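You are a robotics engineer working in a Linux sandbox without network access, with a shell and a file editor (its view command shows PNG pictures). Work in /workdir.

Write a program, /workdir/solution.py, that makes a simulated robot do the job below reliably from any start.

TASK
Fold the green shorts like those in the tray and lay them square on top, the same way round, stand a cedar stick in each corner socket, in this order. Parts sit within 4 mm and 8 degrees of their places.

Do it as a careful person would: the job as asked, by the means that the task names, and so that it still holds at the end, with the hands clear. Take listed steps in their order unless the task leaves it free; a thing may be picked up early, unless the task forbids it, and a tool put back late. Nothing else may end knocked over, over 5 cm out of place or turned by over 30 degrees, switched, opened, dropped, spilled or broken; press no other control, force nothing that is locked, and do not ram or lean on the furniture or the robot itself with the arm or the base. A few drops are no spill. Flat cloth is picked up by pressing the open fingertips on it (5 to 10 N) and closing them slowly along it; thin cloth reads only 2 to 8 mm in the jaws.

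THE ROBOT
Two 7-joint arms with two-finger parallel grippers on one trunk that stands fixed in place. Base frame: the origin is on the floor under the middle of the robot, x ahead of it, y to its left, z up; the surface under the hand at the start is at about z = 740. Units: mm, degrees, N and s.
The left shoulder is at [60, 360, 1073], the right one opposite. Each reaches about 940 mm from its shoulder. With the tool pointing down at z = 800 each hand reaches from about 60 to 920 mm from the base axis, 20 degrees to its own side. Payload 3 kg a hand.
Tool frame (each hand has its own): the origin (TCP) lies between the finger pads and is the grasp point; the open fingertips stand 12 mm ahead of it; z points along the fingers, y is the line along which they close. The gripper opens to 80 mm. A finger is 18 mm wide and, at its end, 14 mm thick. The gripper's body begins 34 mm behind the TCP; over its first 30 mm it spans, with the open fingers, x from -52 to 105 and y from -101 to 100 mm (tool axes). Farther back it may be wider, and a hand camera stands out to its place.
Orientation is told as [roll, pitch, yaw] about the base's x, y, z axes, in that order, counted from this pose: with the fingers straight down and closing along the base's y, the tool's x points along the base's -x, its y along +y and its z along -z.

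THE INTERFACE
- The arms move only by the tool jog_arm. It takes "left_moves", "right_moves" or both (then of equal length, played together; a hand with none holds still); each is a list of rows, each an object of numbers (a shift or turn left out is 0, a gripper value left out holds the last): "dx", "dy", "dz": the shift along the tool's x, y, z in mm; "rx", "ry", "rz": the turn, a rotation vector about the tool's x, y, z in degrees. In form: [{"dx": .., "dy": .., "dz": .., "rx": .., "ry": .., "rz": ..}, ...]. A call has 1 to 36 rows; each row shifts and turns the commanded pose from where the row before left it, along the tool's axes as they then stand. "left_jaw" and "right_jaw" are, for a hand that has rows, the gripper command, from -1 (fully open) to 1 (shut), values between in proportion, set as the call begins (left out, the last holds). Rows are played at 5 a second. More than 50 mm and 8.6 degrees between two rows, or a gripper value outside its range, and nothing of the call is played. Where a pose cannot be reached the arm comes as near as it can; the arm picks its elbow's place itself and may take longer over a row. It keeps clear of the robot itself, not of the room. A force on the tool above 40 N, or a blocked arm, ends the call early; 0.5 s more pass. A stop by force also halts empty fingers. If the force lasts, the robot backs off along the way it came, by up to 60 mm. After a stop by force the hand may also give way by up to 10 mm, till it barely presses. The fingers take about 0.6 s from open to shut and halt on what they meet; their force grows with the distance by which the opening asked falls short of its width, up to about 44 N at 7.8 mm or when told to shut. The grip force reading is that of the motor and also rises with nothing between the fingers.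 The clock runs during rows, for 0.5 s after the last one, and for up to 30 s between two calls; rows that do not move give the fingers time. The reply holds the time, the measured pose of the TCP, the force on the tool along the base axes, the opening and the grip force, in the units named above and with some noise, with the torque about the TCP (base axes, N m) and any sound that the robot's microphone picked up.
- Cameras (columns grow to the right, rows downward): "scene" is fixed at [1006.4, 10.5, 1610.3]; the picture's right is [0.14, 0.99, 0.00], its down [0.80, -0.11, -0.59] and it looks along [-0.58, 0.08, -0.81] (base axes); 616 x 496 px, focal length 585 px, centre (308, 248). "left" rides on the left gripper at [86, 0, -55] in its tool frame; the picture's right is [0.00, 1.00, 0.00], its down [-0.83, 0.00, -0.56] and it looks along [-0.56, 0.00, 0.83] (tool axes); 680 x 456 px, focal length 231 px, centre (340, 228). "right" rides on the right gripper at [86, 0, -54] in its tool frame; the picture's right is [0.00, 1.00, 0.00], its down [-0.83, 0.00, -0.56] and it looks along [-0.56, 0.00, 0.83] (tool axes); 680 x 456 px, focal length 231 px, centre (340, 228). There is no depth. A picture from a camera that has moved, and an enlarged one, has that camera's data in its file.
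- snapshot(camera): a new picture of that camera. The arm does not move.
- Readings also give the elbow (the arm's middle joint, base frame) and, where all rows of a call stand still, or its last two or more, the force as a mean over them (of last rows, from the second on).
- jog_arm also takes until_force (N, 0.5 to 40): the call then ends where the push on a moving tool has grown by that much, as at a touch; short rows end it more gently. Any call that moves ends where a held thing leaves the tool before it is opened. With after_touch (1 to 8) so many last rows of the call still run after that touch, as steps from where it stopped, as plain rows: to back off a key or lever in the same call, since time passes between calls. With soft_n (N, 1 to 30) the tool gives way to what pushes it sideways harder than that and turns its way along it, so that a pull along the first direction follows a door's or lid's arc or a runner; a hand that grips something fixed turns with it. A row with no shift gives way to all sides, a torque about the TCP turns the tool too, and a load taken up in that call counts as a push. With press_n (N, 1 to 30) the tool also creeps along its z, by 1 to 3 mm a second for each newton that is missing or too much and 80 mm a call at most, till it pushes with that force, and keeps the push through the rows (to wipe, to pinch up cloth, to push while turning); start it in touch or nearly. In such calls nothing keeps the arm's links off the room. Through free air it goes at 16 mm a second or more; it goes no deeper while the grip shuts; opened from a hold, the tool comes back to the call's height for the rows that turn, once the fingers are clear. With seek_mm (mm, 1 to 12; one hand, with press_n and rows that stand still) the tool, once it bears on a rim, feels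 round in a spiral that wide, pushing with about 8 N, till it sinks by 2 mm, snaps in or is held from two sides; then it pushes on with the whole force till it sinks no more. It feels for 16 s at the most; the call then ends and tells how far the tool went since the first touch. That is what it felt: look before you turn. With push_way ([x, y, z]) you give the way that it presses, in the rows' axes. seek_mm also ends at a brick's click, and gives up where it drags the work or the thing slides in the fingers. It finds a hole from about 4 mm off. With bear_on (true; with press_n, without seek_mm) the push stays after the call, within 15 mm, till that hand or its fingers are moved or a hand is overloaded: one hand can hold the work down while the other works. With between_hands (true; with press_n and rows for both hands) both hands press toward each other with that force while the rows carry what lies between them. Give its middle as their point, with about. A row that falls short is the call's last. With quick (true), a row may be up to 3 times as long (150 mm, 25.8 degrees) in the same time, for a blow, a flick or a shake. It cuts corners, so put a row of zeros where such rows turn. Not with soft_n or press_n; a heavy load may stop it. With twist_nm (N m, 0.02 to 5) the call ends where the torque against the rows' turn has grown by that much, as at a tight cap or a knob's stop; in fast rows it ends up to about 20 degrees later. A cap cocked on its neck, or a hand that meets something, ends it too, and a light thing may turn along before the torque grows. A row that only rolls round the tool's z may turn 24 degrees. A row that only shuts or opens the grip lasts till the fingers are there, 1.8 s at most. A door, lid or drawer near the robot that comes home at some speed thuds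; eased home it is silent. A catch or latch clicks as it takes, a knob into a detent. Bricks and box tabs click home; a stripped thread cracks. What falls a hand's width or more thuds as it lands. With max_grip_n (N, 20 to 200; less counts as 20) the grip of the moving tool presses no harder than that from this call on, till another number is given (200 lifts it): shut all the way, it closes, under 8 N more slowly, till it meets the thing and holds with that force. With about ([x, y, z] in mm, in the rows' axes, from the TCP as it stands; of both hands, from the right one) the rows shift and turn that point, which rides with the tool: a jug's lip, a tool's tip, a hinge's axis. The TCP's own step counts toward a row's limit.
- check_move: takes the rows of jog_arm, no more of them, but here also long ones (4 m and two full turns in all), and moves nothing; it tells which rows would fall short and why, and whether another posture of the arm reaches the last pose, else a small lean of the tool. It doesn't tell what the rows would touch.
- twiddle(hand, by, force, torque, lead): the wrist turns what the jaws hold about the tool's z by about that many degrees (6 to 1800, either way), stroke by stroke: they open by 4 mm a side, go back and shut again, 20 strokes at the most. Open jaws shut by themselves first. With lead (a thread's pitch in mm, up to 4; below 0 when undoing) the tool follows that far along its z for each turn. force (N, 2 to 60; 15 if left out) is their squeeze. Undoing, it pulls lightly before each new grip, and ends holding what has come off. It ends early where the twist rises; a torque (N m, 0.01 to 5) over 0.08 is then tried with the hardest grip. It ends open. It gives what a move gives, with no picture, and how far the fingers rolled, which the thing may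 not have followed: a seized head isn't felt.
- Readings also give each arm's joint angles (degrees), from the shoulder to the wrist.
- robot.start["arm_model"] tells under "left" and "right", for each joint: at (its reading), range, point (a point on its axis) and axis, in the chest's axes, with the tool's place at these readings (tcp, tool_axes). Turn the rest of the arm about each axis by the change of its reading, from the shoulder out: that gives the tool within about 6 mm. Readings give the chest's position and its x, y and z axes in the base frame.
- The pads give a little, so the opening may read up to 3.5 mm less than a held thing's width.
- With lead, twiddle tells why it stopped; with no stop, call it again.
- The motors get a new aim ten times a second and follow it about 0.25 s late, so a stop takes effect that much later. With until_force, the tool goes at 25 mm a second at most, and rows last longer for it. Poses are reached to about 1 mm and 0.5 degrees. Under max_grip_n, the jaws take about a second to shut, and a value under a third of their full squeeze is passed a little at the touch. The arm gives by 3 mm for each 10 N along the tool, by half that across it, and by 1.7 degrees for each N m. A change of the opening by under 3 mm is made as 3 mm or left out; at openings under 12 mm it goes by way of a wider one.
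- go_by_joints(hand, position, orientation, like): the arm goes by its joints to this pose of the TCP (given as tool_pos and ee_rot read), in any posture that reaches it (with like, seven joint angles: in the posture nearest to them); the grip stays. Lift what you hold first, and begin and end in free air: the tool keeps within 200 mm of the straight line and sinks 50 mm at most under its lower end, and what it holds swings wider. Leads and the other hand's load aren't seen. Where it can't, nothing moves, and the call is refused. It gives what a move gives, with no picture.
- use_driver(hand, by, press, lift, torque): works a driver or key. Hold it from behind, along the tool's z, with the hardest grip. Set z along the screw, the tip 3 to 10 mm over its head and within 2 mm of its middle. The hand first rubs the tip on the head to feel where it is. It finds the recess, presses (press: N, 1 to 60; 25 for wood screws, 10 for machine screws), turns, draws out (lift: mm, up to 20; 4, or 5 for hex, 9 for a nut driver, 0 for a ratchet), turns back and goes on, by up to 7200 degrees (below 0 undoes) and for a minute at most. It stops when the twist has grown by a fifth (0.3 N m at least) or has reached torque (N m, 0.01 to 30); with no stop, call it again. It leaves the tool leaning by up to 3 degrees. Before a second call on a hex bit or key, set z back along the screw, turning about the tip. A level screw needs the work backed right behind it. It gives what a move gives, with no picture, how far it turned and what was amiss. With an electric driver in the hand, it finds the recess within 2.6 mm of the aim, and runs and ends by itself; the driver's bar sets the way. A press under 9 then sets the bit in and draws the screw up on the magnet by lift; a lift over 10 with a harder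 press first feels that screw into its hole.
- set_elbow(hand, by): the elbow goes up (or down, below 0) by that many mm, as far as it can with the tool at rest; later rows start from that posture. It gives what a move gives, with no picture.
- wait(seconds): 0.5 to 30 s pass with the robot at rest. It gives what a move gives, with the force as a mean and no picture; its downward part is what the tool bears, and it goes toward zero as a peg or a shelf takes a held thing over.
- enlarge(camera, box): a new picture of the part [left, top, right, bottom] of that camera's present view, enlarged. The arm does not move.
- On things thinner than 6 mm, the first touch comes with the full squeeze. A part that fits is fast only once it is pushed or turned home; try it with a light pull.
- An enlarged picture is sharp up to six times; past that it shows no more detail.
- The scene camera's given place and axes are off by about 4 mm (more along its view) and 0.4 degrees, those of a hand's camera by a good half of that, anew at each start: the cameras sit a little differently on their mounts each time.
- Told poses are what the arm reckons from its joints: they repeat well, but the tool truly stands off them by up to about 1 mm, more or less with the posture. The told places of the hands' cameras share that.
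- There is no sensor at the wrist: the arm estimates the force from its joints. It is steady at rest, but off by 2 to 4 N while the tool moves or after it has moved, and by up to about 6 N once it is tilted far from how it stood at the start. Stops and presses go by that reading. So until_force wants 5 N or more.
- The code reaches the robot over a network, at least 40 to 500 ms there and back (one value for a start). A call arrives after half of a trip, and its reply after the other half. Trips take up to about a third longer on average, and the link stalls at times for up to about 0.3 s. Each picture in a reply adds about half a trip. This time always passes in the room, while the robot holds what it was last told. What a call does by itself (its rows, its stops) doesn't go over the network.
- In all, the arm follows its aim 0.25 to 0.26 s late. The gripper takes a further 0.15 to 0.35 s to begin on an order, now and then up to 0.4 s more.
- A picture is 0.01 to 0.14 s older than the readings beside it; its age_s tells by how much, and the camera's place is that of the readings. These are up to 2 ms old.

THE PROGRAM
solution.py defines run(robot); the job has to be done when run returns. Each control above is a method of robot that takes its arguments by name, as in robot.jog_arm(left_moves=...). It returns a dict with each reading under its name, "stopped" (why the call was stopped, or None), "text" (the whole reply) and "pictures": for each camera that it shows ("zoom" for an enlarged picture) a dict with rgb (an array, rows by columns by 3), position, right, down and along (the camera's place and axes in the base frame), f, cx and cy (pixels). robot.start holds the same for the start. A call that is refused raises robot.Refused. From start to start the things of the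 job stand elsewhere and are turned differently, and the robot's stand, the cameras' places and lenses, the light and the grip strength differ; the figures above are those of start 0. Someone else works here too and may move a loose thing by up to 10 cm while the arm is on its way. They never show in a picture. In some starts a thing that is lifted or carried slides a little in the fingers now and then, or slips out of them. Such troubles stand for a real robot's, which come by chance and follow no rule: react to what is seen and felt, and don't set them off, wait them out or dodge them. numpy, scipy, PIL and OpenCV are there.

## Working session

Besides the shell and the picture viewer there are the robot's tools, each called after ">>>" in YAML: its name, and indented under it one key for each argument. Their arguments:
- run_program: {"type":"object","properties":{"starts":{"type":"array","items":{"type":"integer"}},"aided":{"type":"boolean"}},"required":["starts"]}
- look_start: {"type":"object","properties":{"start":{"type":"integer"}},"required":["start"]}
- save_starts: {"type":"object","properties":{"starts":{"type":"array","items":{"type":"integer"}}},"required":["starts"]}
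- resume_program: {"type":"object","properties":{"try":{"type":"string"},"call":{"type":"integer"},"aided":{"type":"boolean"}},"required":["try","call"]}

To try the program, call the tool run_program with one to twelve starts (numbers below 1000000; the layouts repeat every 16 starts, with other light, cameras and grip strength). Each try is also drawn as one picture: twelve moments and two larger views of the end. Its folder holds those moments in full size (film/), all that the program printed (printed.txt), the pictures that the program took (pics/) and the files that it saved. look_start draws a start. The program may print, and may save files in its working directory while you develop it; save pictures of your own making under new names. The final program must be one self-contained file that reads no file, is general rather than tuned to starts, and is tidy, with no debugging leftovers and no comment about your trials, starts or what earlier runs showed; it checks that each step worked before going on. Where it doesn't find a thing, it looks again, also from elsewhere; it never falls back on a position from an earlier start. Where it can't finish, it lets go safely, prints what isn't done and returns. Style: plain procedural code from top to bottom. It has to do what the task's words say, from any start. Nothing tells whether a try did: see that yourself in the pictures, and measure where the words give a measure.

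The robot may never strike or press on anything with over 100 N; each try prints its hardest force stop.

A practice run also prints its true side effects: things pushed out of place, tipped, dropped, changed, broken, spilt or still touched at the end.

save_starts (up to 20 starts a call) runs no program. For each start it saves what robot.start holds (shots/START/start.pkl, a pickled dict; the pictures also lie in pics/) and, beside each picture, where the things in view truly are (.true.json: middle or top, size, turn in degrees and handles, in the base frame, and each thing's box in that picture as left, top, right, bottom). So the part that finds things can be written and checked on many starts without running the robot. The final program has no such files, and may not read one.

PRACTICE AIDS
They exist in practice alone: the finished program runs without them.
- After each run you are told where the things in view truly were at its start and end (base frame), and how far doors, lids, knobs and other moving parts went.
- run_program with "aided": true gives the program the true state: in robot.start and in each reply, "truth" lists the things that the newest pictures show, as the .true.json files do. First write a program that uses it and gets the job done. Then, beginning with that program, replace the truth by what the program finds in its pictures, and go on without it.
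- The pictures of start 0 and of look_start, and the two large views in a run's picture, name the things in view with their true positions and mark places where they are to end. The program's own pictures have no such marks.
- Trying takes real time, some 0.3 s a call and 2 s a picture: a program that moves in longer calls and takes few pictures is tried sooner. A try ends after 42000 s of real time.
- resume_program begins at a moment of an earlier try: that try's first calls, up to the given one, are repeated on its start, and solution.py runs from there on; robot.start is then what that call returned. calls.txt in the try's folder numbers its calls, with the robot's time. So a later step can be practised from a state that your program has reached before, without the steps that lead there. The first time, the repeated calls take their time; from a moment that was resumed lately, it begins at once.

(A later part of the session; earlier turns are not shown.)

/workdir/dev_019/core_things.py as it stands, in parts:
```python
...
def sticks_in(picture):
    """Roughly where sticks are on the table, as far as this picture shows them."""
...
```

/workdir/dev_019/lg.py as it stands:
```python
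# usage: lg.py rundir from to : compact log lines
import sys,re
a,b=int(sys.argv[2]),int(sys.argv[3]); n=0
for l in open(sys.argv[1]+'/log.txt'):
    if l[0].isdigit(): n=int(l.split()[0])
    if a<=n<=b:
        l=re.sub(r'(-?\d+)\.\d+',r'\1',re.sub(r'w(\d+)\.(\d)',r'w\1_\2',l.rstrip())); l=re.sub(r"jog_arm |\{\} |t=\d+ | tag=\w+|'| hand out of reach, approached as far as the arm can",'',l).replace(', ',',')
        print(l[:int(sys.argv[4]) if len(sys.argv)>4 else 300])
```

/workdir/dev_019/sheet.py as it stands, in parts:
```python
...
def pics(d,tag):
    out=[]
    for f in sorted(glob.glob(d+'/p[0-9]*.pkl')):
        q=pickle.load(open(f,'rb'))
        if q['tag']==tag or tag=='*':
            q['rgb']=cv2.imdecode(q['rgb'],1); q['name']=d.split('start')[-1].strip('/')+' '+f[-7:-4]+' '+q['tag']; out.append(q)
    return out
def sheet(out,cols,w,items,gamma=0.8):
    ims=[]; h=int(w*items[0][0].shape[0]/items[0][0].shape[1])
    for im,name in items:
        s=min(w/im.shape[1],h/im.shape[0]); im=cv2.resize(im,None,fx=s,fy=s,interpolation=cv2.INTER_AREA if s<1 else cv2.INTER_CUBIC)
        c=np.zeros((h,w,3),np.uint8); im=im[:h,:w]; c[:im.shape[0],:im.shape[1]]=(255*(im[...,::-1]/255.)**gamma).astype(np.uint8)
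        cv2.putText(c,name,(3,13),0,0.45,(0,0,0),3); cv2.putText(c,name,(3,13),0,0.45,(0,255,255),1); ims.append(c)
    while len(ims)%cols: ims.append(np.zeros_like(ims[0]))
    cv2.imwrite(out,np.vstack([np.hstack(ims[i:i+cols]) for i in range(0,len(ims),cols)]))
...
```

>>> run_program:
  starts: [81,84,85,86,88,89,90,92,93,94,99,104]
  aided: true

```text
start 81: the program ran to its end; ended at 509 s after 241 calls; force stops 0; side effects: none; picture: runs/021_start81/film.png
truly, at the start (base frame, mm): green shorts middle [729.0, 333.0, 765.0], its own corners (two of the hem, then the upper outer ends) [[780.0, 269.0, 741.0], [744.0, 406.0, 741.0], [723.0, 371.0, 773.0], [747.0, 337.0, 750.0]], the middle of its top edge [735.0, 443.0, 751.0], 25% lying open; cedar stick middle [458.0, -45.0, 771.0], turned -158.0 degrees; cedar stick middle [485.0, -179.0, 771.0], turned -23.0 degrees; cedar stick middle [454.0, -109.0, 771.0], turned 21.0 degrees; cedar stick middle [472.0, -314.0, 771.0], turned 139.0 degrees; folded blue shorts middle [736.0, -148.0, 770.0], turned -89.0 degrees; folded beige shorts middle [720.0, -159.0, 754.0], turned -91.0 degrees; storage tray middle [735.0, -150.0, 758.0], turned -90.0 degrees
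truly, at the end (base frame, mm): green shorts middle [724.0, -129.0, 788.0], its own corners (two of the hem, then the upper outer ends) [[771.0, -306.0, 783.0], [788.0, -304.0, 815.0], [859.0, -172.0, 813.0], [863.0, -169.0, 788.0]], the middle of its top edge [872.0, 6.0, 790.0], 30% lying open; cedar stick middle [557.0, -1.0, 777.0], turned 0.0 degrees; cedar stick middle [914.0, -310.0, 777.0], turned 0.0 degrees; cedar stick middle [557.0, -308.0, 777.0], turned 180.0 degrees; cedar stick middle [913.0, -2.0, 777.0], turned -90.0 degrees; folded blue shorts middle [735.0, -154.0, 770.0], turned -89.0 degrees; folded beige shorts middle [719.0, -165.0, 754.0], turned -91.0 degrees; storage tray middle [734.0, -156.0, 758.0], turned -90.0 degrees

start 84: the program ran to its end; ended at 743 s after 322 calls; force stops 0; side effects: none; picture: runs/021_start84/film.png
truly, at the start (base frame, mm): green shorts middle [672.0, 314.0, 765.0], its own corners (two of the hem, then the upper outer ends) [[681.0, 233.0, 741.0], [721.0, 369.0, 741.0], [686.0, 349.0, 773.0], [689.0, 308.0, 750.0]], the middle of its top edge [733.0, 405.0, 751.0], 25% lying open; cedar stick middle [413.0, -273.0, 771.0], turned 174.0 degrees; cedar stick middle [450.0, 24.0, 771.0], turned -94.0 degrees; cedar stick middle [431.0, -187.0, 771.0], turned -157.0 degrees; cedar stick middle [403.0, -97.0, 771.0], turned 63.0 degrees; folded blue shorts middle [686.0, -198.0, 770.0], turned -89.0 degrees; folded beige shorts middle [670.0, -209.0, 754.0], turned -91.0 degrees; storage tray middle [685.0, -200.0, 758.0], turned -90.0 degrees
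truly, at the end (base frame, mm): green shorts middle [681.0, -181.0, 788.0], its own corners (two of the hem, then the upper outer ends) [[738.0, -366.0, 791.0], [749.0, -332.0, 793.0], [827.0, -218.0, 801.0], [817.0, -225.0, 783.0]], the middle of its top edge [832.0, -47.0, 778.0], 31% lying open; cedar stick middle [862.0, -49.0, 777.0], turned -90.0 degrees; cedar stick middle [506.0, -49.0, 777.0], turned 0.0 degrees; cedar stick middle [864.0, -356.0, 777.0], turned -89.0 degrees; cedar stick middle [507.0, -356.0, 777.0], turned 0.0 degrees; folded blue shorts middle [685.0, -201.0, 770.0], turned -89.0 degrees; folded beige shorts middle [669.0, -212.0, 754.0], turned -90.0 degrees; storage tray middle [683.0, -203.0, 758.0], turned -90.0 degrees

start 85: the program ran to its end; ended at 1329 s after 560 calls; force stops 0; side effects: none; picture: runs/021_start85/film.png
truly, at the start (base frame, mm): green shorts middle [621.0, 341.0, 765.0], its own corners (two of the hem, then the upper outer ends) [[640.0, 262.0, 741.0], [664.0, 401.0, 741.0], [632.0, 378.0, 773.0], [639.0, 338.0, 750.0]], the middle of its top edge [672.0, 439.0, 751.0], 25% lying open; cedar stick middle [404.0, -62.0, 771.0], turned -96.0 degrees; cedar stick middle [423.0, -200.0, 771.0], turned 123.0 degrees; cedar stick middle [511.0, 68.0, 771.0], turned 6.0 degrees; cedar stick middle [446.0, -334.0, 771.0], turned 35.0 degrees; folded blue shorts middle [686.0, -198.0, 770.0], turned -89.0 degrees; folded beige shorts middle [670.0, -209.0, 754.0], turned -91.0 degrees; storage tray middle [685.0, -200.0, 758.0], turned -90.0 degrees
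truly, at the end (base frame, mm): green shorts middle [628.0, 265.0, 763.0], its own corners (two of the hem, then the upper outer ends) [[662.0, 172.0, 775.0], [865.0, 164.0, 752.0], [621.0, 363.0, 743.0], [620.0, 213.0, 760.0]], the middle of its top edge [673.0, 321.0, 760.0], 25% lying open; cedar stick middle [595.0, -454.0, 771.0], turned -90.0 degrees; cedar stick middle [664.0, -458.0, 771.0], turned -180.0 degrees; cedar stick middle [527.0, -457.0, 771.0], turned 90.0 degrees; cedar stick middle [735.0, -455.0, 771.0], turned 90.0 degrees; folded blue shorts middle [688.0, -201.0, 770.0], turned -90.0 degrees; folded beige shorts middle [672.0, -213.0, 754.0], turned -92.0 degrees; storage tray middle [686.0, -203.0, 758.0], turned -91.0 degrees
The fold has to be started again: the shorts do not lie square on the pile
The fold has to be started again: the shorts do not lie square on the pile
The fold has to be started again: the shorts do not lie square on the pile
The fold has to be started again: the first corner is bunched
The fold has to be started again: the shorts do not fall open
Not done: the shorts do not lie neatly folded on the pile.
Not done: 4 of the sockets have no stick.

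start 86: the program ran to its end; ended at 720 s after 301 calls; force stops 1, the hardest at 40 N; side effects: none; picture: runs/021_start86/film.png
truly, at the start (base frame, mm): green shorts middle [744.0, 178.0, 765.0], its own corners (two of the hem, then the upper outer ends) [[739.0, 97.0, 741.0], [803.0, 223.0, 741.0], [765.0, 211.0, 773.0], [760.0, 170.0, 750.0]], the middle of its top edge [821.0, 257.0, 751.0], 25% lying open; cedar stick middle [514.0, -158.0, 771.0], turned -68.0 degrees; cedar stick middle [526.0, -476.0, 771.0], turned -129.0 degrees; cedar stick middle [543.0, -237.0, 771.0], turned 85.0 degrees; cedar stick middle [542.0, -392.0, 771.0], turned 163.0 degrees
truly, at the end (base frame, mm): green shorts middle [778.0, -280.0, 789.0], its own corners (two of the hem, then the upper outer ends) [[837.0, -440.0, 806.0], [840.0, -458.0, 791.0], [919.0, -320.0, 786.0], [918.0, -314.0, 803.0]], the middle of its top edge [914.0, -133.0, 789.0], 30% lying open; cedar stick middle [607.0, -146.0, 777.0], turned 90.0 degrees; cedar stick middle [964.0, -146.0, 777.0], turned -180.0 degrees; cedar stick middle [608.0, -455.0, 777.0], turned 90.0 degrees; cedar stick middle [962.0, -452.0, 777.0], turned -180.0 degrees; folded blue shorts middle [786.0, -298.0, 770.0], turned -89.0 degrees; folded beige shorts middle [770.0, -309.0, 754.0], turned -91.0 degrees; storage tray middle [785.0, -300.0, 758.0], turned -90.0 degrees
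The fold has to be started again: the second corner is out of reach
The fold has to be started again: the first corner is bunched

start 88: the program ran to its end; ended at 1134 s after 528 calls; force stops 0; side effects: none; picture: runs/021_start88/film.png
truly, at the start (base frame, mm): green shorts middle [745.0, 306.0, 765.0], its own corners (two of the hem, then the upper outer ends) [[739.0, 225.0, 741.0], [804.0, 350.0, 741.0], [766.0, 338.0, 773.0], [760.0, 297.0, 750.0]], the middle of its top edge [823.0, 384.0, 751.0], 25% lying open; cedar stick middle [513.0, -78.0, 771.0], turned 128.0 degrees; cedar stick middle [545.0, -208.0, 771.0], turned 169.0 degrees; cedar stick middle [580.0, 100.0, 771.0], turned -113.0 degrees; cedar stick middle [539.0, -133.0, 771.0], turned 112.0 degrees; folded blue shorts middle [786.0, -198.0, 770.0], turned -89.0 degrees; folded beige shorts middle [770.0, -209.0, 754.0], turned -91.0 degrees; storage tray middle [785.0, -200.0, 758.0], turned -90.0 degrees
truly, at the end (base frame, mm): green shorts middle [766.0, -176.0, 788.0], its own corners (two of the hem, then the upper outer ends) [[800.0, -354.0, 801.0], [824.0, -359.0, 788.0], [906.0, -221.0, 786.0], [918.0, -196.0, 799.0]], the middle of its top edge [904.0, -30.0, 785.0], 30% lying open; cedar stick middle [962.0, -351.0, 777.0], turned 90.0 degrees; cedar stick middle [959.0, -44.0, 777.0], turned 88.0 degrees; cedar stick middle [604.0, -354.0, 777.0], turned 90.0 degrees; cedar stick middle [603.0, -47.0, 777.0], turned -180.0 degrees; folded blue shorts middle [782.0, -196.0, 770.0], turned -89.0 degrees; folded beige shorts middle [767.0, -207.0, 754.0], turned -91.0 degrees; storage tray middle [781.0, -198.0, 758.0], turned -90.0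 degrees
The fold has to be started again: the shorts do not lie flat

start 89: the program ran to its end; ended at 1313 s after 581 calls; force stops 4, the hardest at 41 N; side effects: none; picture: runs/021_start89/film.png
truly, at the start (base frame, mm): green shorts middle [463.0, 287.0, 765.0], its own corners (two of the hem, then the upper outer ends) [[503.0, 216.0, 741.0], [488.0, 356.0, 741.0], [463.0, 325.0, 773.0], [481.0, 288.0, 750.0]], the middle of its top edge [485.0, 395.0, 751.0], 25% lying open; cedar stick middle [282.0, -164.0, 771.0], turned -129.0 degrees; cedar stick middle [252.0, -71.0, 771.0], turned -87.0 degrees; cedar stick middle [262.0, 116.0, 771.0], turned -14.0 degrees; cedar stick middle [236.0, -267.0, 771.0], turned 46.0 degrees; folded blue shorts middle [536.0, -148.0, 770.0], turned -89.0 degrees; folded beige shorts middle [520.0, -159.0, 754.0], turned -91.0 degrees; storage tray middle [535.0, -150.0, 758.0], turned -90.0 degrees
truly, at the end (base frame, mm): green shorts middle [525.0, -145.0, 789.0], its own corners (two of the hem, then the upper outer ends) [[585.0, -327.0, 782.0], [576.0, -305.0, 800.0], [666.0, -183.0, 811.0], [660.0, -181.0, 795.0]], the middle of its top edge [669.0, -8.0, 786.0], 30% lying open; cedar stick middle [717.0, -311.0, 777.0], turned 90.0 degrees; cedar stick middle [357.0, -308.0, 777.0], turned 90.0 degrees; cedar stick middle [358.0, -1.0, 777.0], turned -180.0 degrees; cedar stick middle [718.0, -4.0, 777.0], turned -2.0 degrees; folded blue shorts middle [540.0, -168.0, 770.0], turned -89.0 degrees; folded beige shorts middle [524.0, -174.0, 754.0], turned -90.0 degrees; storage tray middle [538.0, -156.0, 758.0], turned -90.0 degrees
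The fold has to be started again: the side seams are not caught
missed take_first_corner left
missed take_first_corner left
missed take_first_corner left
The fold has to be started again: the cloth is not caught
The fold has to be started again: the shorts do not lie square on the pile
The fold has to be started again: the cloth slipped from a hand
missed take_left_half left

start 90: the program ran to its end; ended at 1260 s after 501 calls; force stops 0; side effects: none; picture: runs/021_start90/film.png
truly, at the start (base frame, mm): green shorts middle [623.0, 313.0, 765.0], its own corners (two of the hem, then the upper outer ends) [[670.0, 246.0, 741.0], [641.0, 384.0, 741.0], [619.0, 351.0, 773.0], [641.0, 316.0, 750.0]], the middle of its top edge [634.0, 423.0, 751.0], 25% lying open; cedar stick middle [354.0, -73.0, 771.0], turned 155.0 degrees; cedar stick middle [398.0, -181.0, 771.0], turned 17.0 degrees; cedar stick middle [371.0, -325.0, 771.0], turned 37.0 degrees; cedar stick middle [383.0, -127.0, 771.0], turned -107.0 degrees; folded blue shorts middle [636.0, -198.0, 770.0], turned -89.0 degrees; folded beige shorts middle [620.0, -209.0, 754.0], turned -91.0 degrees; storage tray middle [635.0, -200.0, 758.0], turned -90.0 degrees
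truly, at the end (base frame, mm): green shorts middle [618.0, -176.0, 788.0], its own corners (two of the hem, then the upper outer ends) [[681.0, -352.0, 789.0], [653.0, -364.0, 783.0], [755.0, -229.0, 810.0], [755.0, -204.0, 789.0]], the middle of its top edge [767.0, -43.0, 793.0], 31% lying open; cedar stick middle [641.0, -458.0, 754.0], turned -174.0 degrees; cedar stick middle [596.0, -457.0, 771.0], turned -91.0 degrees; cedar stick middle [758.0, -459.0, 771.0], turned 5.0 degrees; cedar stick middle [709.0, -456.0, 754.0], turned -91.0 degrees; folded blue shorts middle [634.0, -199.0, 770.0], turned -89.0 degrees; folded beige shorts middle [618.0, -210.0, 754.0], turned -91.0 degrees; storage tray middle [634.0, -201.0, 758.0], turned -90.0 degrees
Not done: 4 of the sockets have no stick.

start 92: the program ran to its end; ended at 669 s after 324 calls; force stops 0; side effects: none; picture: runs/021_start92/film.png
truly, at the start (base frame, mm): green shorts middle [681.0, 309.0, 765.0], its own corners (two of the hem, then the upper outer ends) [[699.0, 230.0, 741.0], [724.0, 369.0, 741.0], [692.0, 346.0, 773.0], [699.0, 306.0, 750.0]], the middle of its top edge [732.0, 407.0, 751.0], 25% lying open; cedar stick middle [536.0, -179.0, 771.0], turned -34.0 degrees; cedar stick middle [495.0, -247.0, 771.0], turned 117.0 degrees; cedar stick middle [534.0, -57.0, 771.0], turned 56.0 degrees; cedar stick middle [490.0, 107.0, 771.0], turned 56.0 degrees; folded blue shorts middle [786.0, -98.0, 770.0], turned -89.0 degrees; folded beige shorts middle [770.0, -109.0, 754.0], turned -91.0 degrees; storage tray middle [785.0, -100.0, 758.0], turned -90.0 degrees
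truly, at the end (base frame, mm): green shorts middle [768.0, -71.0, 788.0], its own corners (two of the hem, then the upper outer ends) [[822.0, -249.0, 793.0], [850.0, -249.0, 785.0], [891.0, -132.0, 792.0], [910.0, -86.0, 789.0]], the middle of its top edge [899.0, 64.0, 778.0], 31% lying open; cedar stick middle [961.0, -255.0, 777.0], turned 180.0 degrees; cedar stick middle [962.0, 52.0, 777.0], turned -90.0 degrees; cedar stick middle [604.0, -253.0, 777.0], turned 180.0 degrees; cedar stick middle [605.0, 54.0, 777.0], turned 180.0 degrees; folded blue shorts middle [783.0, -99.0, 770.0], turned -90.0 degrees; folded beige shorts middle [767.0, -110.0, 754.0], turned -91.0 degrees; storage tray middle [782.0, -101.0, 758.0], turned -90.0 degrees
The fold has to be started again: the cloth slipped or a hand was stopped

start 93: the program ran to its end; ended at 758 s after 338 calls; force stops 0; side effects: none; picture: runs/021_start93/film.png
truly, at the start (base frame, mm): green shorts middle [680.0, 252.0, 765.0], its own corners (two of the hem, then the upper outer ends) [[729.0, 188.0, 741.0], [694.0, 325.0, 741.0], [673.0, 290.0, 773.0], [697.0, 256.0, 750.0]], the middle of its top edge [685.0, 362.0, 751.0], 25% lying open; cedar stick middle [443.0, -135.0, 771.0], turned -89.0 degrees; cedar stick middle [484.0, 31.0, 771.0], turned -141.0 degrees; cedar stick middle [469.0, -237.0, 771.0], turned 16.0 degrees; cedar stick middle [483.0, -293.0, 771.0], turned -176.0 degrees; folded blue shorts middle [736.0, -248.0, 770.0], turned -89.0 degrees; folded beige shorts middle [720.0, -259.0, 754.0], turned -91.0 degrees; storage tray middle [735.0, -250.0, 758.0], turned -90.0 degrees
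truly, at the end (base frame, mm): green shorts middle [724.0, -227.0, 788.0], its own corners (two of the hem, then the upper outer ends) [[789.0, -397.0, 782.0], [797.0, -389.0, 802.0], [870.0, -249.0, 797.0], [847.0, -272.0, 794.0]], the middle of its top edge [865.0, -95.0, 779.0], 30% lying open; cedar stick middle [558.0, -405.0, 777.0], turned 0.0 degrees; cedar stick middle [555.0, -97.0, 777.0], turned 0.0 degrees; cedar stick middle [915.0, -400.0, 777.0], turned 90.0 degrees; cedar stick middle [912.0, -93.0, 777.0], turned -89.0 degrees; folded blue shorts middle [735.0, -247.0, 770.0], turned -89.0 degrees; folded beige shorts middle [719.0, -257.0, 754.0], turned -90.0 degrees; storage tray middle [734.0, -249.0, 758.0], turned -90.0 degrees
The fold has to be started again: the shorts do not fall open

start 94: the program ran to its end; ended at 1460 s after 620 calls; force stops 2, the hardest at 41 N; side effects: none; picture: runs/021_start94/film.png
truly, at the start (base frame, mm): green shorts middle [569.0, 223.0, 765.0], its own corners (two of the hem, then the upper outer ends) [[581.0, 142.0, 741.0], [617.0, 279.0, 741.0], [583.0, 259.0, 773.0], [586.0, 218.0, 750.0]], the middle of its top edge [628.0, 316.0, 751.0], 25% lying open; cedar stick middle [447.0, -145.0, 771.0], turned 115.0 degrees; cedar stick middle [392.0, -155.0, 771.0], turned 10.0 degrees; cedar stick middle [451.0, -231.0, 771.0], turned -74.0 degrees; cedar stick middle [428.0, -301.0, 771.0], turned -135.0 degrees; folded blue shorts middle [686.0, -298.0, 770.0], turned -89.0 degrees; folded beige shorts middle [670.0, -309.0, 754.0], turned -91.0 degrees; storage tray middle [685.0, -300.0, 758.0], turned -90.0 degrees
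truly, at the end (base frame, mm): green shorts middle [677.0, -272.0, 789.0], its own corners (two of the hem, then the upper outer ends) [[711.0, -458.0, 804.0], [729.0, -453.0, 794.0], [821.0, -312.0, 790.0], [830.0, -289.0, 796.0]], the middle of its top edge [813.0, -124.0, 779.0], 30% lying open; cedar stick middle [525.0, -524.0, 771.0], turned 180.0 degrees; cedar stick middle [594.0, -524.0, 771.0], turned 90.0 degrees; cedar stick middle [665.0, -525.0, 771.0], turned 0.0 degrees; cedar stick middle [735.0, -523.0, 771.0], turned -90.0 degrees; folded blue shorts middle [687.0, -297.0, 770.0], turned -89.0 degrees; folded beige shorts middle [671.0, -307.0, 754.0], turned -90.0 degrees; storage tray middle [686.0, -299.0, 758.0], turned -89.0 degrees
The fold has to be started again: the shorts do not lie square on the pile
The fold has to be started again: the first corner is bunched
The fold has to be started again: the side seams are not caught
missed take_second_corner right
The fold has to be started again: the shorts do not fall open
The fold has to be started again: the first corner is bunched
The fold has to be started again: the second corner is out of reach
The fold has to be started again: the first corner is bunched
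The fold has to be started again: the shorts do not lie square on the pile
Not done: the shorts do not lie neatly folded on the pile.
Not done: 4 of the sockets have no stick.

start 99: the program ran to its end; ended at 573 s after 247 calls; force stops 0; side effects: none; picture: runs/021_start99/film.png
truly, at the start (base frame, mm): green shorts middle [689.0, 146.0, 765.0], its own corners (two of the hem, then the upper outer ends) [[697.0, 65.0, 741.0], [740.0, 199.0, 741.0], [705.0, 181.0, 773.0], [706.0, 140.0, 750.0]], the middle of its top edge [753.0, 236.0, 751.0], 25% lying open; cedar stick middle [588.0, 4.0, 771.0], turned 108.0 degrees; cedar stick middle [444.0, -179.0, 771.0], turned -70.0 degrees; cedar stick middle [477.0, -463.0, 771.0], turned 144.0 degrees; cedar stick middle [498.0, -402.0, 771.0], turned -67.0 degrees; folded blue shorts middle [736.0, -298.0, 770.0], turned -89.0 degrees; folded beige shorts middle [720.0, -309.0, 754.0], turned -91.0 degrees; storage tray middle [735.0, -300.0, 758.0], turned -90.0 degrees
truly, at the end (base frame, mm): green shorts middle [729.0, -276.0, 789.0], its own corners (two of the hem, then the upper outer ends) [[772.0, -451.0, 780.0], [797.0, -451.0, 797.0], [874.0, -317.0, 810.0], [865.0, -305.0, 793.0]], the middle of its top edge [875.0, -136.0, 789.0], 30% lying open; cedar stick middle [557.0, -148.0, 777.0], turned -90.0 degrees; cedar stick middle [557.0, -455.0, 777.0], turned 90.0 degrees; cedar stick middle [914.0, -146.0, 777.0], turned 90.0 degrees; cedar stick middle [914.0, -453.0, 777.0], turned 90.0 degrees; folded blue shorts middle [735.0, -298.0, 770.0], turned -89.0 degrees; folded beige shorts middle [720.0, -309.0, 754.0], turned -91.0 degrees; storage tray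 middle [735.0, -300.0, 758.0], turned -90.0 degrees

start 104: the program ran to its end; ended at 606 s after 268 calls; force stops 0; side effects: none; picture: runs/021_start104/film.png
truly, at the start (base frame, mm): green shorts middle [745.0, 306.0, 765.0], its own corners (two of the hem, then the upper outer ends) [[739.0, 225.0, 741.0], [804.0, 350.0, 741.0], [766.0, 338.0, 773.0], [760.0, 297.0, 750.0]], the middle of its top edge [823.0, 384.0, 751.0], 25% lying open; cedar stick middle [513.0, -78.0, 771.0], turned 128.0 degrees; cedar stick middle [545.0, -208.0, 771.0], turned 169.0 degrees; cedar stick middle [580.0, 100.0, 771.0], turned -113.0 degrees; cedar stick middle [539.0, -133.0, 771.0], turned 112.0 degrees; folded blue shorts middle [786.0, -198.0, 770.0], turned -89.0 degrees; folded beige shorts middle [770.0, -209.0, 754.0], turned -91.0 degrees; storage tray middle [785.0, -200.0, 758.0], turned -90.0 degrees
truly, at the end (base frame, mm): green shorts middle [772.0, -177.0, 789.0], its own corners (two of the hem, then the upper outer ends) [[832.0, -362.0, 784.0], [823.0, -341.0, 800.0], [917.0, -210.0, 816.0], [910.0, -216.0, 794.0]], the middle of its top edge [922.0, -38.0, 784.0], 31% lying open; cedar stick middle [607.0, -354.0, 777.0], turned -90.0 degrees; cedar stick middle [964.0, -49.0, 777.0], turned 180.0 degrees; cedar stick middle [607.0, -47.0, 777.0], turned 0.0 degrees; cedar stick middle [964.0, -357.0, 777.0], turned -90.0 degrees; folded blue shorts middle [785.0, -200.0, 770.0], turned -90.0 degrees; folded beige shorts middle [769.0, -211.0, 754.0], turned -91.0 degrees; storage tray middle [784.0, -202.0, 758.0], turned -90.0 degrees
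```

```bash
cd /workdir; python dev/story.py runs/021_start* 2>&1 | cut -c1-240; python tmp/h3.py 021 | sed -E 's/ aim\[[^]]*\]//; s/ S\[[^]]*\]//'
```

```text
104: 0(7.2) 1(H23:4.2) 2(H24:7.8) sp603 wa334,184 W(W25:7.0 W7:8.0) sp318 ar199 S(3.8 4.5) sp535 db14,268,261,264,180,198 h(2.5) h(3.2) NEAT4,11,8,11,15,0
81: 1(H18:3.8) 2(H20:4.6) sp604 wa365,167 W(W28:6.2 W25:6.5) ar205 S(3.2 4.1) sp522 db10,264,260,262,186,188 h(4.1) h(6.2) NEAT5,10,9,10,12,0
84: 0(4.3) 1(H25:4.5) 2(H27:4.8) sp563 wa332,105 2(H22:5.6) sp604 wa280,150 2(H31:4.3) sp605 wa357,160 W(W35:8.7 W29:3.5) ar210 S(2.8 3.1) sp533 db6,274,258,270,188,198 h(2.7) h(2.4) NEAT0,16,18,8,19,0
85: 0(8.5) 1(H21:2.5) 2(H20:4.1) sp604 wa362,164 W(W28:4.7 W27:7.4) ar206 S(2.7 4.3) sp528 db12,264,255,258,192,186 h(2.5) h(2.9) NEAT7,14,21,6,23,0 X on the pile
    0(5.0) 1(H17:4.0) 2(H22:5.0) sp606 wa367,179 W(W19:3.1 W27:7.2) ar212 S(2.9 3.1) sp529 db10,250,221,254,184,190 s(8.8) sp525 db12,256,255,256,178,192 h(2.9) h(4.1) NEAT1,16,21,12,23,0 X on the pile
    0(7.9) 1(H71:6.7) 2(H27:4.9) sp561 wa346,165 W(W26:6.8 W14:6.5) sp322 ar205 S(3.2 3.2) sp528 db10,264,213,256,184,190 s(4.3) sp518 db14,264,228,257,172,194 s(3.8) sp523 db18,266,258,258,170,194 h(3.2) h(3.8) NEAT3,14,21,16,25,0 X on the
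    0(10.1) 1(W22:8.1) X corner is bunched
    0(4.1) 1(H27:4.5) 2(H37:4.3) sp602 wa407,156 2(H21:8.5) sp604 wa403,161 2(H14:3.2) sp603 wa409,159 2(H17:2.2) sp603 wa405,161 X not fall open
86: 0(4.8) 1(H26:2.7) X out of reach
    1(H49:7.8) X corner is bunched
    1(H6:7.5) 2(H27:3.7) sp605 wa358,172 W(W24:8.2 W28:6.5) ar196 S(4.1 2.7) sp533 db12,258,259,260,182,188 h(4.8) h(4.1) NEAT2,14,4,8,16,0
88: 0(7.4) 1(H14:3.0) 2(H18:8.5) sp579 wa461,98 2(H21:3.2) sp605 wa344,148 W(W34:7.6 W23:7.8) sp314 sp316 ar175 X not lie flat
    0(4.8) 1(H25:4.4) 2(H23:4.6) sp603 wa368,177 W(W20:8.3 W27:6.2) ar200 S(3.2 3.7) sp532 db10,250,250,250,186,188 h(6.0) h(4.4) NEAT9,18,7,12,20,0
89: 0(8.6) 1(H16:4.4) 2(W20:6.8) sp604 wa53,136 3(H19:4.3) sp605 wa313,147 W(W61:6.2 W20:8.1) sp287 sp288 ar180 S(4.8 2.3) sp450 X are not caught
    1(H19:49.1) 1(H18:69.4) 1(H19:66.6) X is not caught
    1(H21:3.4) 2(H24:4.7) sp604 wa37,133 2(H11:4.4) sp603 wa98,134 2(H6:10.5) sp605 wa341,153 W(W29:7.5 W27:7.9) sp317 ar186 S(4.2 6.2) sp516 db16,253,245,256,194,190 h(3.2) h(3.6) NEAT-4,35,-8,9,35,51 X on the pile
    0(4.2) 1(H22:6.2) 2(H11:6.8) sp603 wa357,180 W(W20:5.5 W26:8.1) sp329 X from a hand
    1(H10:7.5) 2(H20:4.5) sp605 wa349,170 W(W29:7.3 W22:7.9) ar193 S(2.9 5.5) sp529 db14,258,251,258,184,190 h(5.9) h(0.0) h(8.1) NEAT8,14,2,10,15,25
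90: 0(8.5) 1(H18:5.4) 2(H25:6.1) sp605 wa337,170 W(W29:4.8 W18:3.4) sp311 ar191 S(3.4 2.4) sp518 db20,264,224,262,184,194 s(4.4) sp518 sp523 db12,264,256,260,178,194 h(2.7) h(9.2) NEAT6,22,4,8,22,24
92: 0(7.5) 1(H26:2.7) 2(H23:8.4) X hand was stopped
    1(H25:3.6) 2(H23:8.1) sp603 wa364,179 W(W10:4.8 W24:4.5) ar185 S(4.2 4.5) sp527 db6,246,244,246,188,200 h(2.7) h(3.6) NEAT6,4,4,16,22,0
93: 0(7.2) 1(H21:3.3) 2(H42:7.2) sp604 wa456,95 2(H20:4.8) sp602 wa457,88 2(H21:3.9) sp606 wa443,91 2(H16:3.9) sp605 wa442,84 X not fall open
    1(H10:4.8) 2(H18:7.2) sp602 wa360,160 W(W20:4.8 W39:4.8) ar196 S(4.2 5.1) sp534 db8,260,252,248,190,202 h(8.7) h(3.0) NEAT6,10,4,8,17,7
94: 0(7.9) 1(H17:3.4) 2(H12:5.0) sp569 wa206,138 3(H29:7.7) sp603 wa366,161 W(W31:8.6 W28:3.8) ar212 S(4.1 2.4) sp525 db10,258,246,262,180,190 h(3.1) h(2.9) NEAT28,29,-2,5,33,70 X on the pile
    0(7.7) 1(W70:8.6) X corner is bunched
    0(7.0) 1(H16:4.6) 2(W24:4.3) sp603 wa218,138 3(H29:4.1) sp606 wa357,153 W(W35:5.5 W27:4.8) sp327 ar195 S(3.6 4.6) sp475 X are not caught
    1(H10:6.5) 2(H24:4.6) sp603 wa155,108 2(H20:3.6) sp605 wa144,110 2(H21:2.9) sp603 wa141,112 2(H19:44.6) 2(H19:2.9) sp604 wa144,114 X not fall open
    1(H14:7.2) X corner is bunched
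    0(6.0) 1(H19:4.8) X out of reach
    1(H26:9.1) X corner is bunched
    1(W23:6.0) 2(H47:4.6) sp605 wa207,130 3(H31:3.6) 2(H15:7.9) sp602 wa452,95 2(H18:4.1) sp603 wa358,179 W(W21:3.1 W27:6.5) ar191 S(3.6 3.8) sp523 db20,256,252,258,184,190 h(3.4) h(8.2) NEAT2,21,12,19,23,0 X on the pile
99: 0(7.8) 1(H21:3.2) 2(H37:5.1) sp607 wa342,170 W(W30:4.6 W9:7.6) sp321 ar207 S(3.5 4.3) sp535 db8,262,254,254,182,196 h(2.7) h(3.5) NEAT2,14,10,10,17,0
104 13 off[3,-3] lo[55,-154] up[56,-132,7][39,-144,24] -> [41,-144,22] lo[50,-165] W[135,-13,38] box[-138,-162][144,160] out6 top818
81 121 off[0,-1] lo[48,-146] up[70,-126,13][52,-150,38] -> [53,-150,37] lo[37,-152] W[124,-19,35] box[-140,-162][140,162] out10 top822
84 188 off[-2,-2] lo[52,-160] up[60,-115,6][61,-133,15] -> [62,-132,15] lo[51,-167] W[141,-19,23] box[-132,-166][150,158] out4 top815
85 126 off[-1,-4] lo[46,-146] up[57,-145,6][58,-153,24] -> [58,-153,23] lo[39,-155] W[146,-19,28] box[-140,-166][154,158] out10 top815
85 247 off[-1,-4] lo[57,-146] up[67,-131,13][46,-164,23] -> [47,-164,23] lo[54,-154] W[142,-5,32] box[-134,-168][154,164] out4 top819
85 383 off[-1,-4] lo[58,-149] up[68,-124,8][52,-162,35] -> [52,-154,38] lo[53,-160] W[146,-1,26] box[-136,-166][154,168] out10 top818
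86 175 off[-1,-4] lo[55,-157] up[67,-138,27][47,-144,31] -> [49,-146,28] lo[52,-164] W[131,-21,25] box[-134,-162][134,156] out4 top814
88 199 off[3,-3] lo[51,-157] up[52,-134,24][21,-158,27] -> [21,-160,24] lo[44,-166] W[138,-2,21] box[-140,-166][138,160] out8 top815
89 276 off[4,-2] lo[47,-140] up[52,-112,7][51,-120,12] -> [52,-120,11] lo[51,-165] W[123,-5,27] box[-128,-184][126,158] out6 top818
89 434 off[5,-6] lo[50,-150] up[52,-127,17][42,-143,23] -> [42,-142,23] lo[51,-164] W[133,-18,31] box[-140,-164][134,160] out10 top823
90 180 off[3,-6] lo[56,-144] up[54,-134,18][23,-170,6] -> [22,-171,5] lo[50,-159] W[123,-35,32] box[-142,-174][136,160] out4 top814
92 179 off[3,-7] lo[74,-145] up[57,-138,15][42,-156,17] -> [43,-156,15] lo[71,-156] W[130,7,11] box[-138,-154][138,166] out6 top810
93 216 off[0,-3] lo[62,-149] up[61,-138,19][60,-147,24] -> [62,-146,24] lo[54,-154] W[136,-6,19] box[-138,-160][136,158] out8 top812
94 138 off[1,-1] lo[54,-149] up[46,-134,11][9,-175,5] -> [0,-171,0] lo[47,-158] W[112,-50,8] box[-160,-178][130,152] out22 top816
94 561 off[0,-2] lo[45,-146] up[63,-129,21][21,-162,29] -> [22,-163,26] lo[40,-159] W[144,4,18] box[-134,-170][144,168] out10 top811
99 127 off[1,-2] lo[48,-146] up[66,-139,4][62,-153,25] -> [63,-154,19] lo[38,-154] W[139,-20,32] box[-132,-164][144,160] out6 top815
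```

```bash
cd /workdir && grep  "# stick\|# plan\|held thing" runs/021_start90/log.txt | sed -E 's/\.[0-9]//g; s/jog_arm.*\| R//; s/F\[.*row/ SLIP row/' | cut -c1-100 | head -52
```

```text
# stick [371, -324, 770] 37 1 [([371, -325, 771], 37)]
# plan 16 28 [371, -324, 790, -52, -16, 20] [735, -457, 803, -90, -0, 26]
# stick [382, -127, 770] -17 1 [([383, -127, 771], -107)]
# plan 9 28 [382, -127, 790, 72, -4, -13] [665, -457, 803, 90, -0, -14]
# stick [354, -73, 770] 65 1 [([354, -73, 771], 155)]
# plan 8 28 [354, -73, 790, 65, -5, -12] [595, -457, 803, 90, -0, -14]
# stick [397, -180, 770] 18 1 [([398, -181, 771], 17)]
# plan 17 28 [397, -180, 790, 18, -24, -8] [595, -457, 803, -90, -0, 26]
# stick [717, -454, 836] -6 0 []
# plan 25 28 [732, -454, 849, -3, -14, 0] [735, -457, 803, -90, 0, -36]
# stick [717, -454, 839] -7 0 []
# plan 77 28 [717, -454, 839, -3, 0, -0] [735, -457, 770, -90, -0, 0]
# stick [717, -454, 836] -7 0 []
# plan 85 28 [703, -454, 825, -3, 0, -0] [735, -457, 770, -90, -0, 0]
# stick [719, -455, 841] 87 0 []
# plan 126 28 [735, -455, 853, -2, -14, 0] [735, -457, 803, -90, 0, -38]
# stick [719, -455, 838] -6 0 []
# plan 172 28 [719, -455, 838, -2, 0, -0] [735, -457, 770, -90, -0, 0]
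# stick [719, -455, 842] 87 0 []
# plan 182 28 [705, -455, 831, -2, 0, -0] [735, -457, 770, -90, -0, 0]
# stick [635, -457, 832] -4 0 []
# stick [636, -458, 803] 3 0 []
# plan 30 28 [620, -458, 815, 180, 14, 0] [595, -457, 803, 90, 0, 38]
# stick [719, -455, 838] 87 0 []
# plan 224 28 [735, -455, 850, -2, -14, 0] [735, -457, 803, -90, 0, -38]
# stick [730, -456, 828] 2 0 []
# stick [719, -455, 839] 87 0 []
# plan 247 28 [734, -455, 851, -96, 1, 13] [735, -457, 803, -90, -0, 21]
# stick [635, -456, 830] 88 0 []
# stick [637, -457, 835] 0 0 []
# plan 29 28 [622, -456, 849, 178, 14, -0] [595, -457, 803, 90, 0, 34]
# stick [719, -455, 843] -5 0 []
# plan 272 28 [719, -455, 843, -2, 0, -0] [735, -457, 770, -90, -0, 0]
# stick [719, -455, 843] 87 0 []
# plan 281 28 [704, -455, 831, -2, 0, -0] [735, -457, 770, -90, -0, 0]
# stick [729, -457, 829] 0 0 []
# stick [720, -455, 838] -6 0 []
# plan 297 28 [720, -455, 838, -96, -0, -0] [735, -457, 770, -90, -0, 0]
# stick [636, -456, 830] 88 0 []
# stick [635, -457, 833] 88 0 []
# plan 73 28 [635, -457, 833, -1, 0, -0] [595, -457, 770, -90, -0, 0]
# stick [730, -456, 829] 1 0 []
# stick [719, -455, 838] -6 0 []
# plan 304 28 [705, -455, 827, -96, -0, -0] [735, -457, 770, -90, -0, 0]
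# stick [719, -455, 840] 87 0 []
# plan 323 28 [735, -455, 852, -2, -14, 0] [735, -457, 803, -90, 0, -38]
# stick [730, -457, 828] 0 0 []
# stick [719, -455, 839] 87 0 []
# plan 346 28 [735, -455, 851, -95, 1, 13] [735, -457, 803, -90, -0, 20]
# stick [636, -456, 831] 1 0 []
# stick [709, -456, 835] -1 0 []
# plan 115 28 [723, -457, 850, -2, -14, 0] [735, -457, 803, -90, 0, -30]
```

```bash
cd /workdir && cat > tmp/s90.py <<'EOF'
import sys,glob,re; sys.path.insert(0,'/workdir/dev')
from sheet import *
exec('\n'.join(open('/workdir/dev/'+f).read() for f in ('core_motion.py','core_see.py','core_things.py')))
I=lambda a:np.round(a).astype(int).tolist()
ps=pics('runs/021_start90','clear_sticks_away')[:6]
for p in ps: print(p['name'],I(sticks_in(p)),[I(t['centre']) for t in p['truth'] if 'cedar' in t['name']])
L=pics('runs/021_start90','look_at_stick')
sheet('tmp/a.png',3,560,[(p['rgb'],p['name']) for p in ps[2:5]+L[3:5]+L[-1:]])
EOF
python tmp/s90.py; python dev/lg.py runs/021_start90 36 52 170
```

```text
90 006 clear_sticks_away [[360, -344], [377, -322], [386, -186], [348, -74], [376, -129]] [[354, -73, 771], [398, -181, 771], [371, -325, 771], [383, -127, 771]]
90 017 clear_sticks_away [[376, -129], [347, -73], [738, -461]] [[354, -73, 771], [398, -181, 771], [735, -456, 771], [383, -127, 771]]
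90 028 clear_sticks_away [[349, -74], [668, -461], [739, -461]] [[354, -73, 771], [398, -181, 771], [735, -456, 771], [665, -456, 771]]
90 039 clear_sticks_away [[596, -463], [668, -461], [739, -461]] [[594, -458, 771], [398, -181, 771], [735, -456, 771], [665, -456, 771]]
90 041 clear_sticks_away [[667, -448], [396, -187], [739, -462]] [[594, -458, 771], [398, -181, 771], [735, -456, 771], [665, -456, 771]]
90 052 clear_sticks_away [[713, -449]] [[641, -458, 754], [596, -457, 771], [758, -459, 771], [709, -456, 754]]
36 <release_stick> {right_jaw: -0} | R[1] [594,-457,790] [0,14,89] F[-2,-0,0] w45_9 q[1,28,-10,127,-22,23,-76]
37 <release_stick> | R[4] [593,-457,865] [0,14,89] F[0,-0,-0] w45_9 q[0,18,-9,129,-20,32,-80]
38 <clear_sticks_away> | R[13] [582,-82,1217] [-0,22,28] F[2,-0,1] w45_9 q[25,26,4,57,-1,118,1]
39 snapshot <clear_sticks_away> {camera: right} TRUE H[[670,246,741],[641,384,741]] W[[619,351,773],[641,316,750]] N[634,423,751] top818 open0
40 <clear_sticks_away> | R[7] [463,100,1229] [0,12,48] F[0,-1,0] w45_9 q[38,22,14,63,-4,106,2]
41 snapshot <clear_sticks_away> {camera: right} TRUE H[[670,246,741],[641,384,741]] W[[619,351,773],[641,316,750]] N[634,423,751] top818 open0
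42 <look_at_stick> | R[11] [449,-160,888] [0,21,27] F[0,-1,2] w45_9 q[23,10,4,133,0,58,0]
43 enlarge <look_at_stick> {camera: right} TRUE H[[670,246,741],[641,384,741]] W[[619,351,773],[641,316,750]] N[634,423,751] top818 open0
# stick [397,-180,770] 18 1 [([398,-181,771],17)]
# plan 17 28 [397,-180,790,18,-24,-8] [595,-457,803,-90,-0,26]
44 <carry_stick> {right_jaw: -0} | R[4] [397,-180,870] [-0,25,18] F[2,0,2] w49_0 q[22,6,4,141,3,57,5]
45 <carry_stick> | R[4] [397,-180,791] [0,26,18] F[0,-1,1] w49_0 q[25,18,1,140,4,46,4]
46 <carry_stick> {max_grip_n: 200,right_jaw: 1} | R[1] [397,-180,791] [0,26,18] F[0,-1,1] w28_2 q[25,18,1,140,4,46,4]
47 <carry_stick> | R[18] [595,-456,804] [0,25,-90] F[-0,0,-0] w28_2 q[-1,30,-14,119,45,47,39]
48 <set_stick_down> {until_force: 6} | R[26] [595,-456,791] [0,25,-90] F[0,0,1] w28_2 q[-1,32,-13,119,46,47,38] STOP stopped in row 9 (right hand): the force on the tool 
49 <release_stick> {right_jaw: -0} | R[1] [595,-456,791] [0,25,-90] F[0,0,1] w45_9 q[-1,32,-13,119,46,47,38]
50 <release_stick> | R[4] [595,-456,865] [0,25,-90] F[-0,-0,0] w45_9 q[0,22,-16,121,40,52,44]
51 <clear_sticks_away> | R[21] [461,98,1230] [0,11,49] F[0,-1,0] w45_9 q[36,21,16,64,-5,106,2]
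52 snapshot <clear_sticks_away> {camera: right} TRUE H[[670,246,741],[641,384,741]] W[[619,351,773],[641,316,750]] N[634,423,751] top818 open0
```

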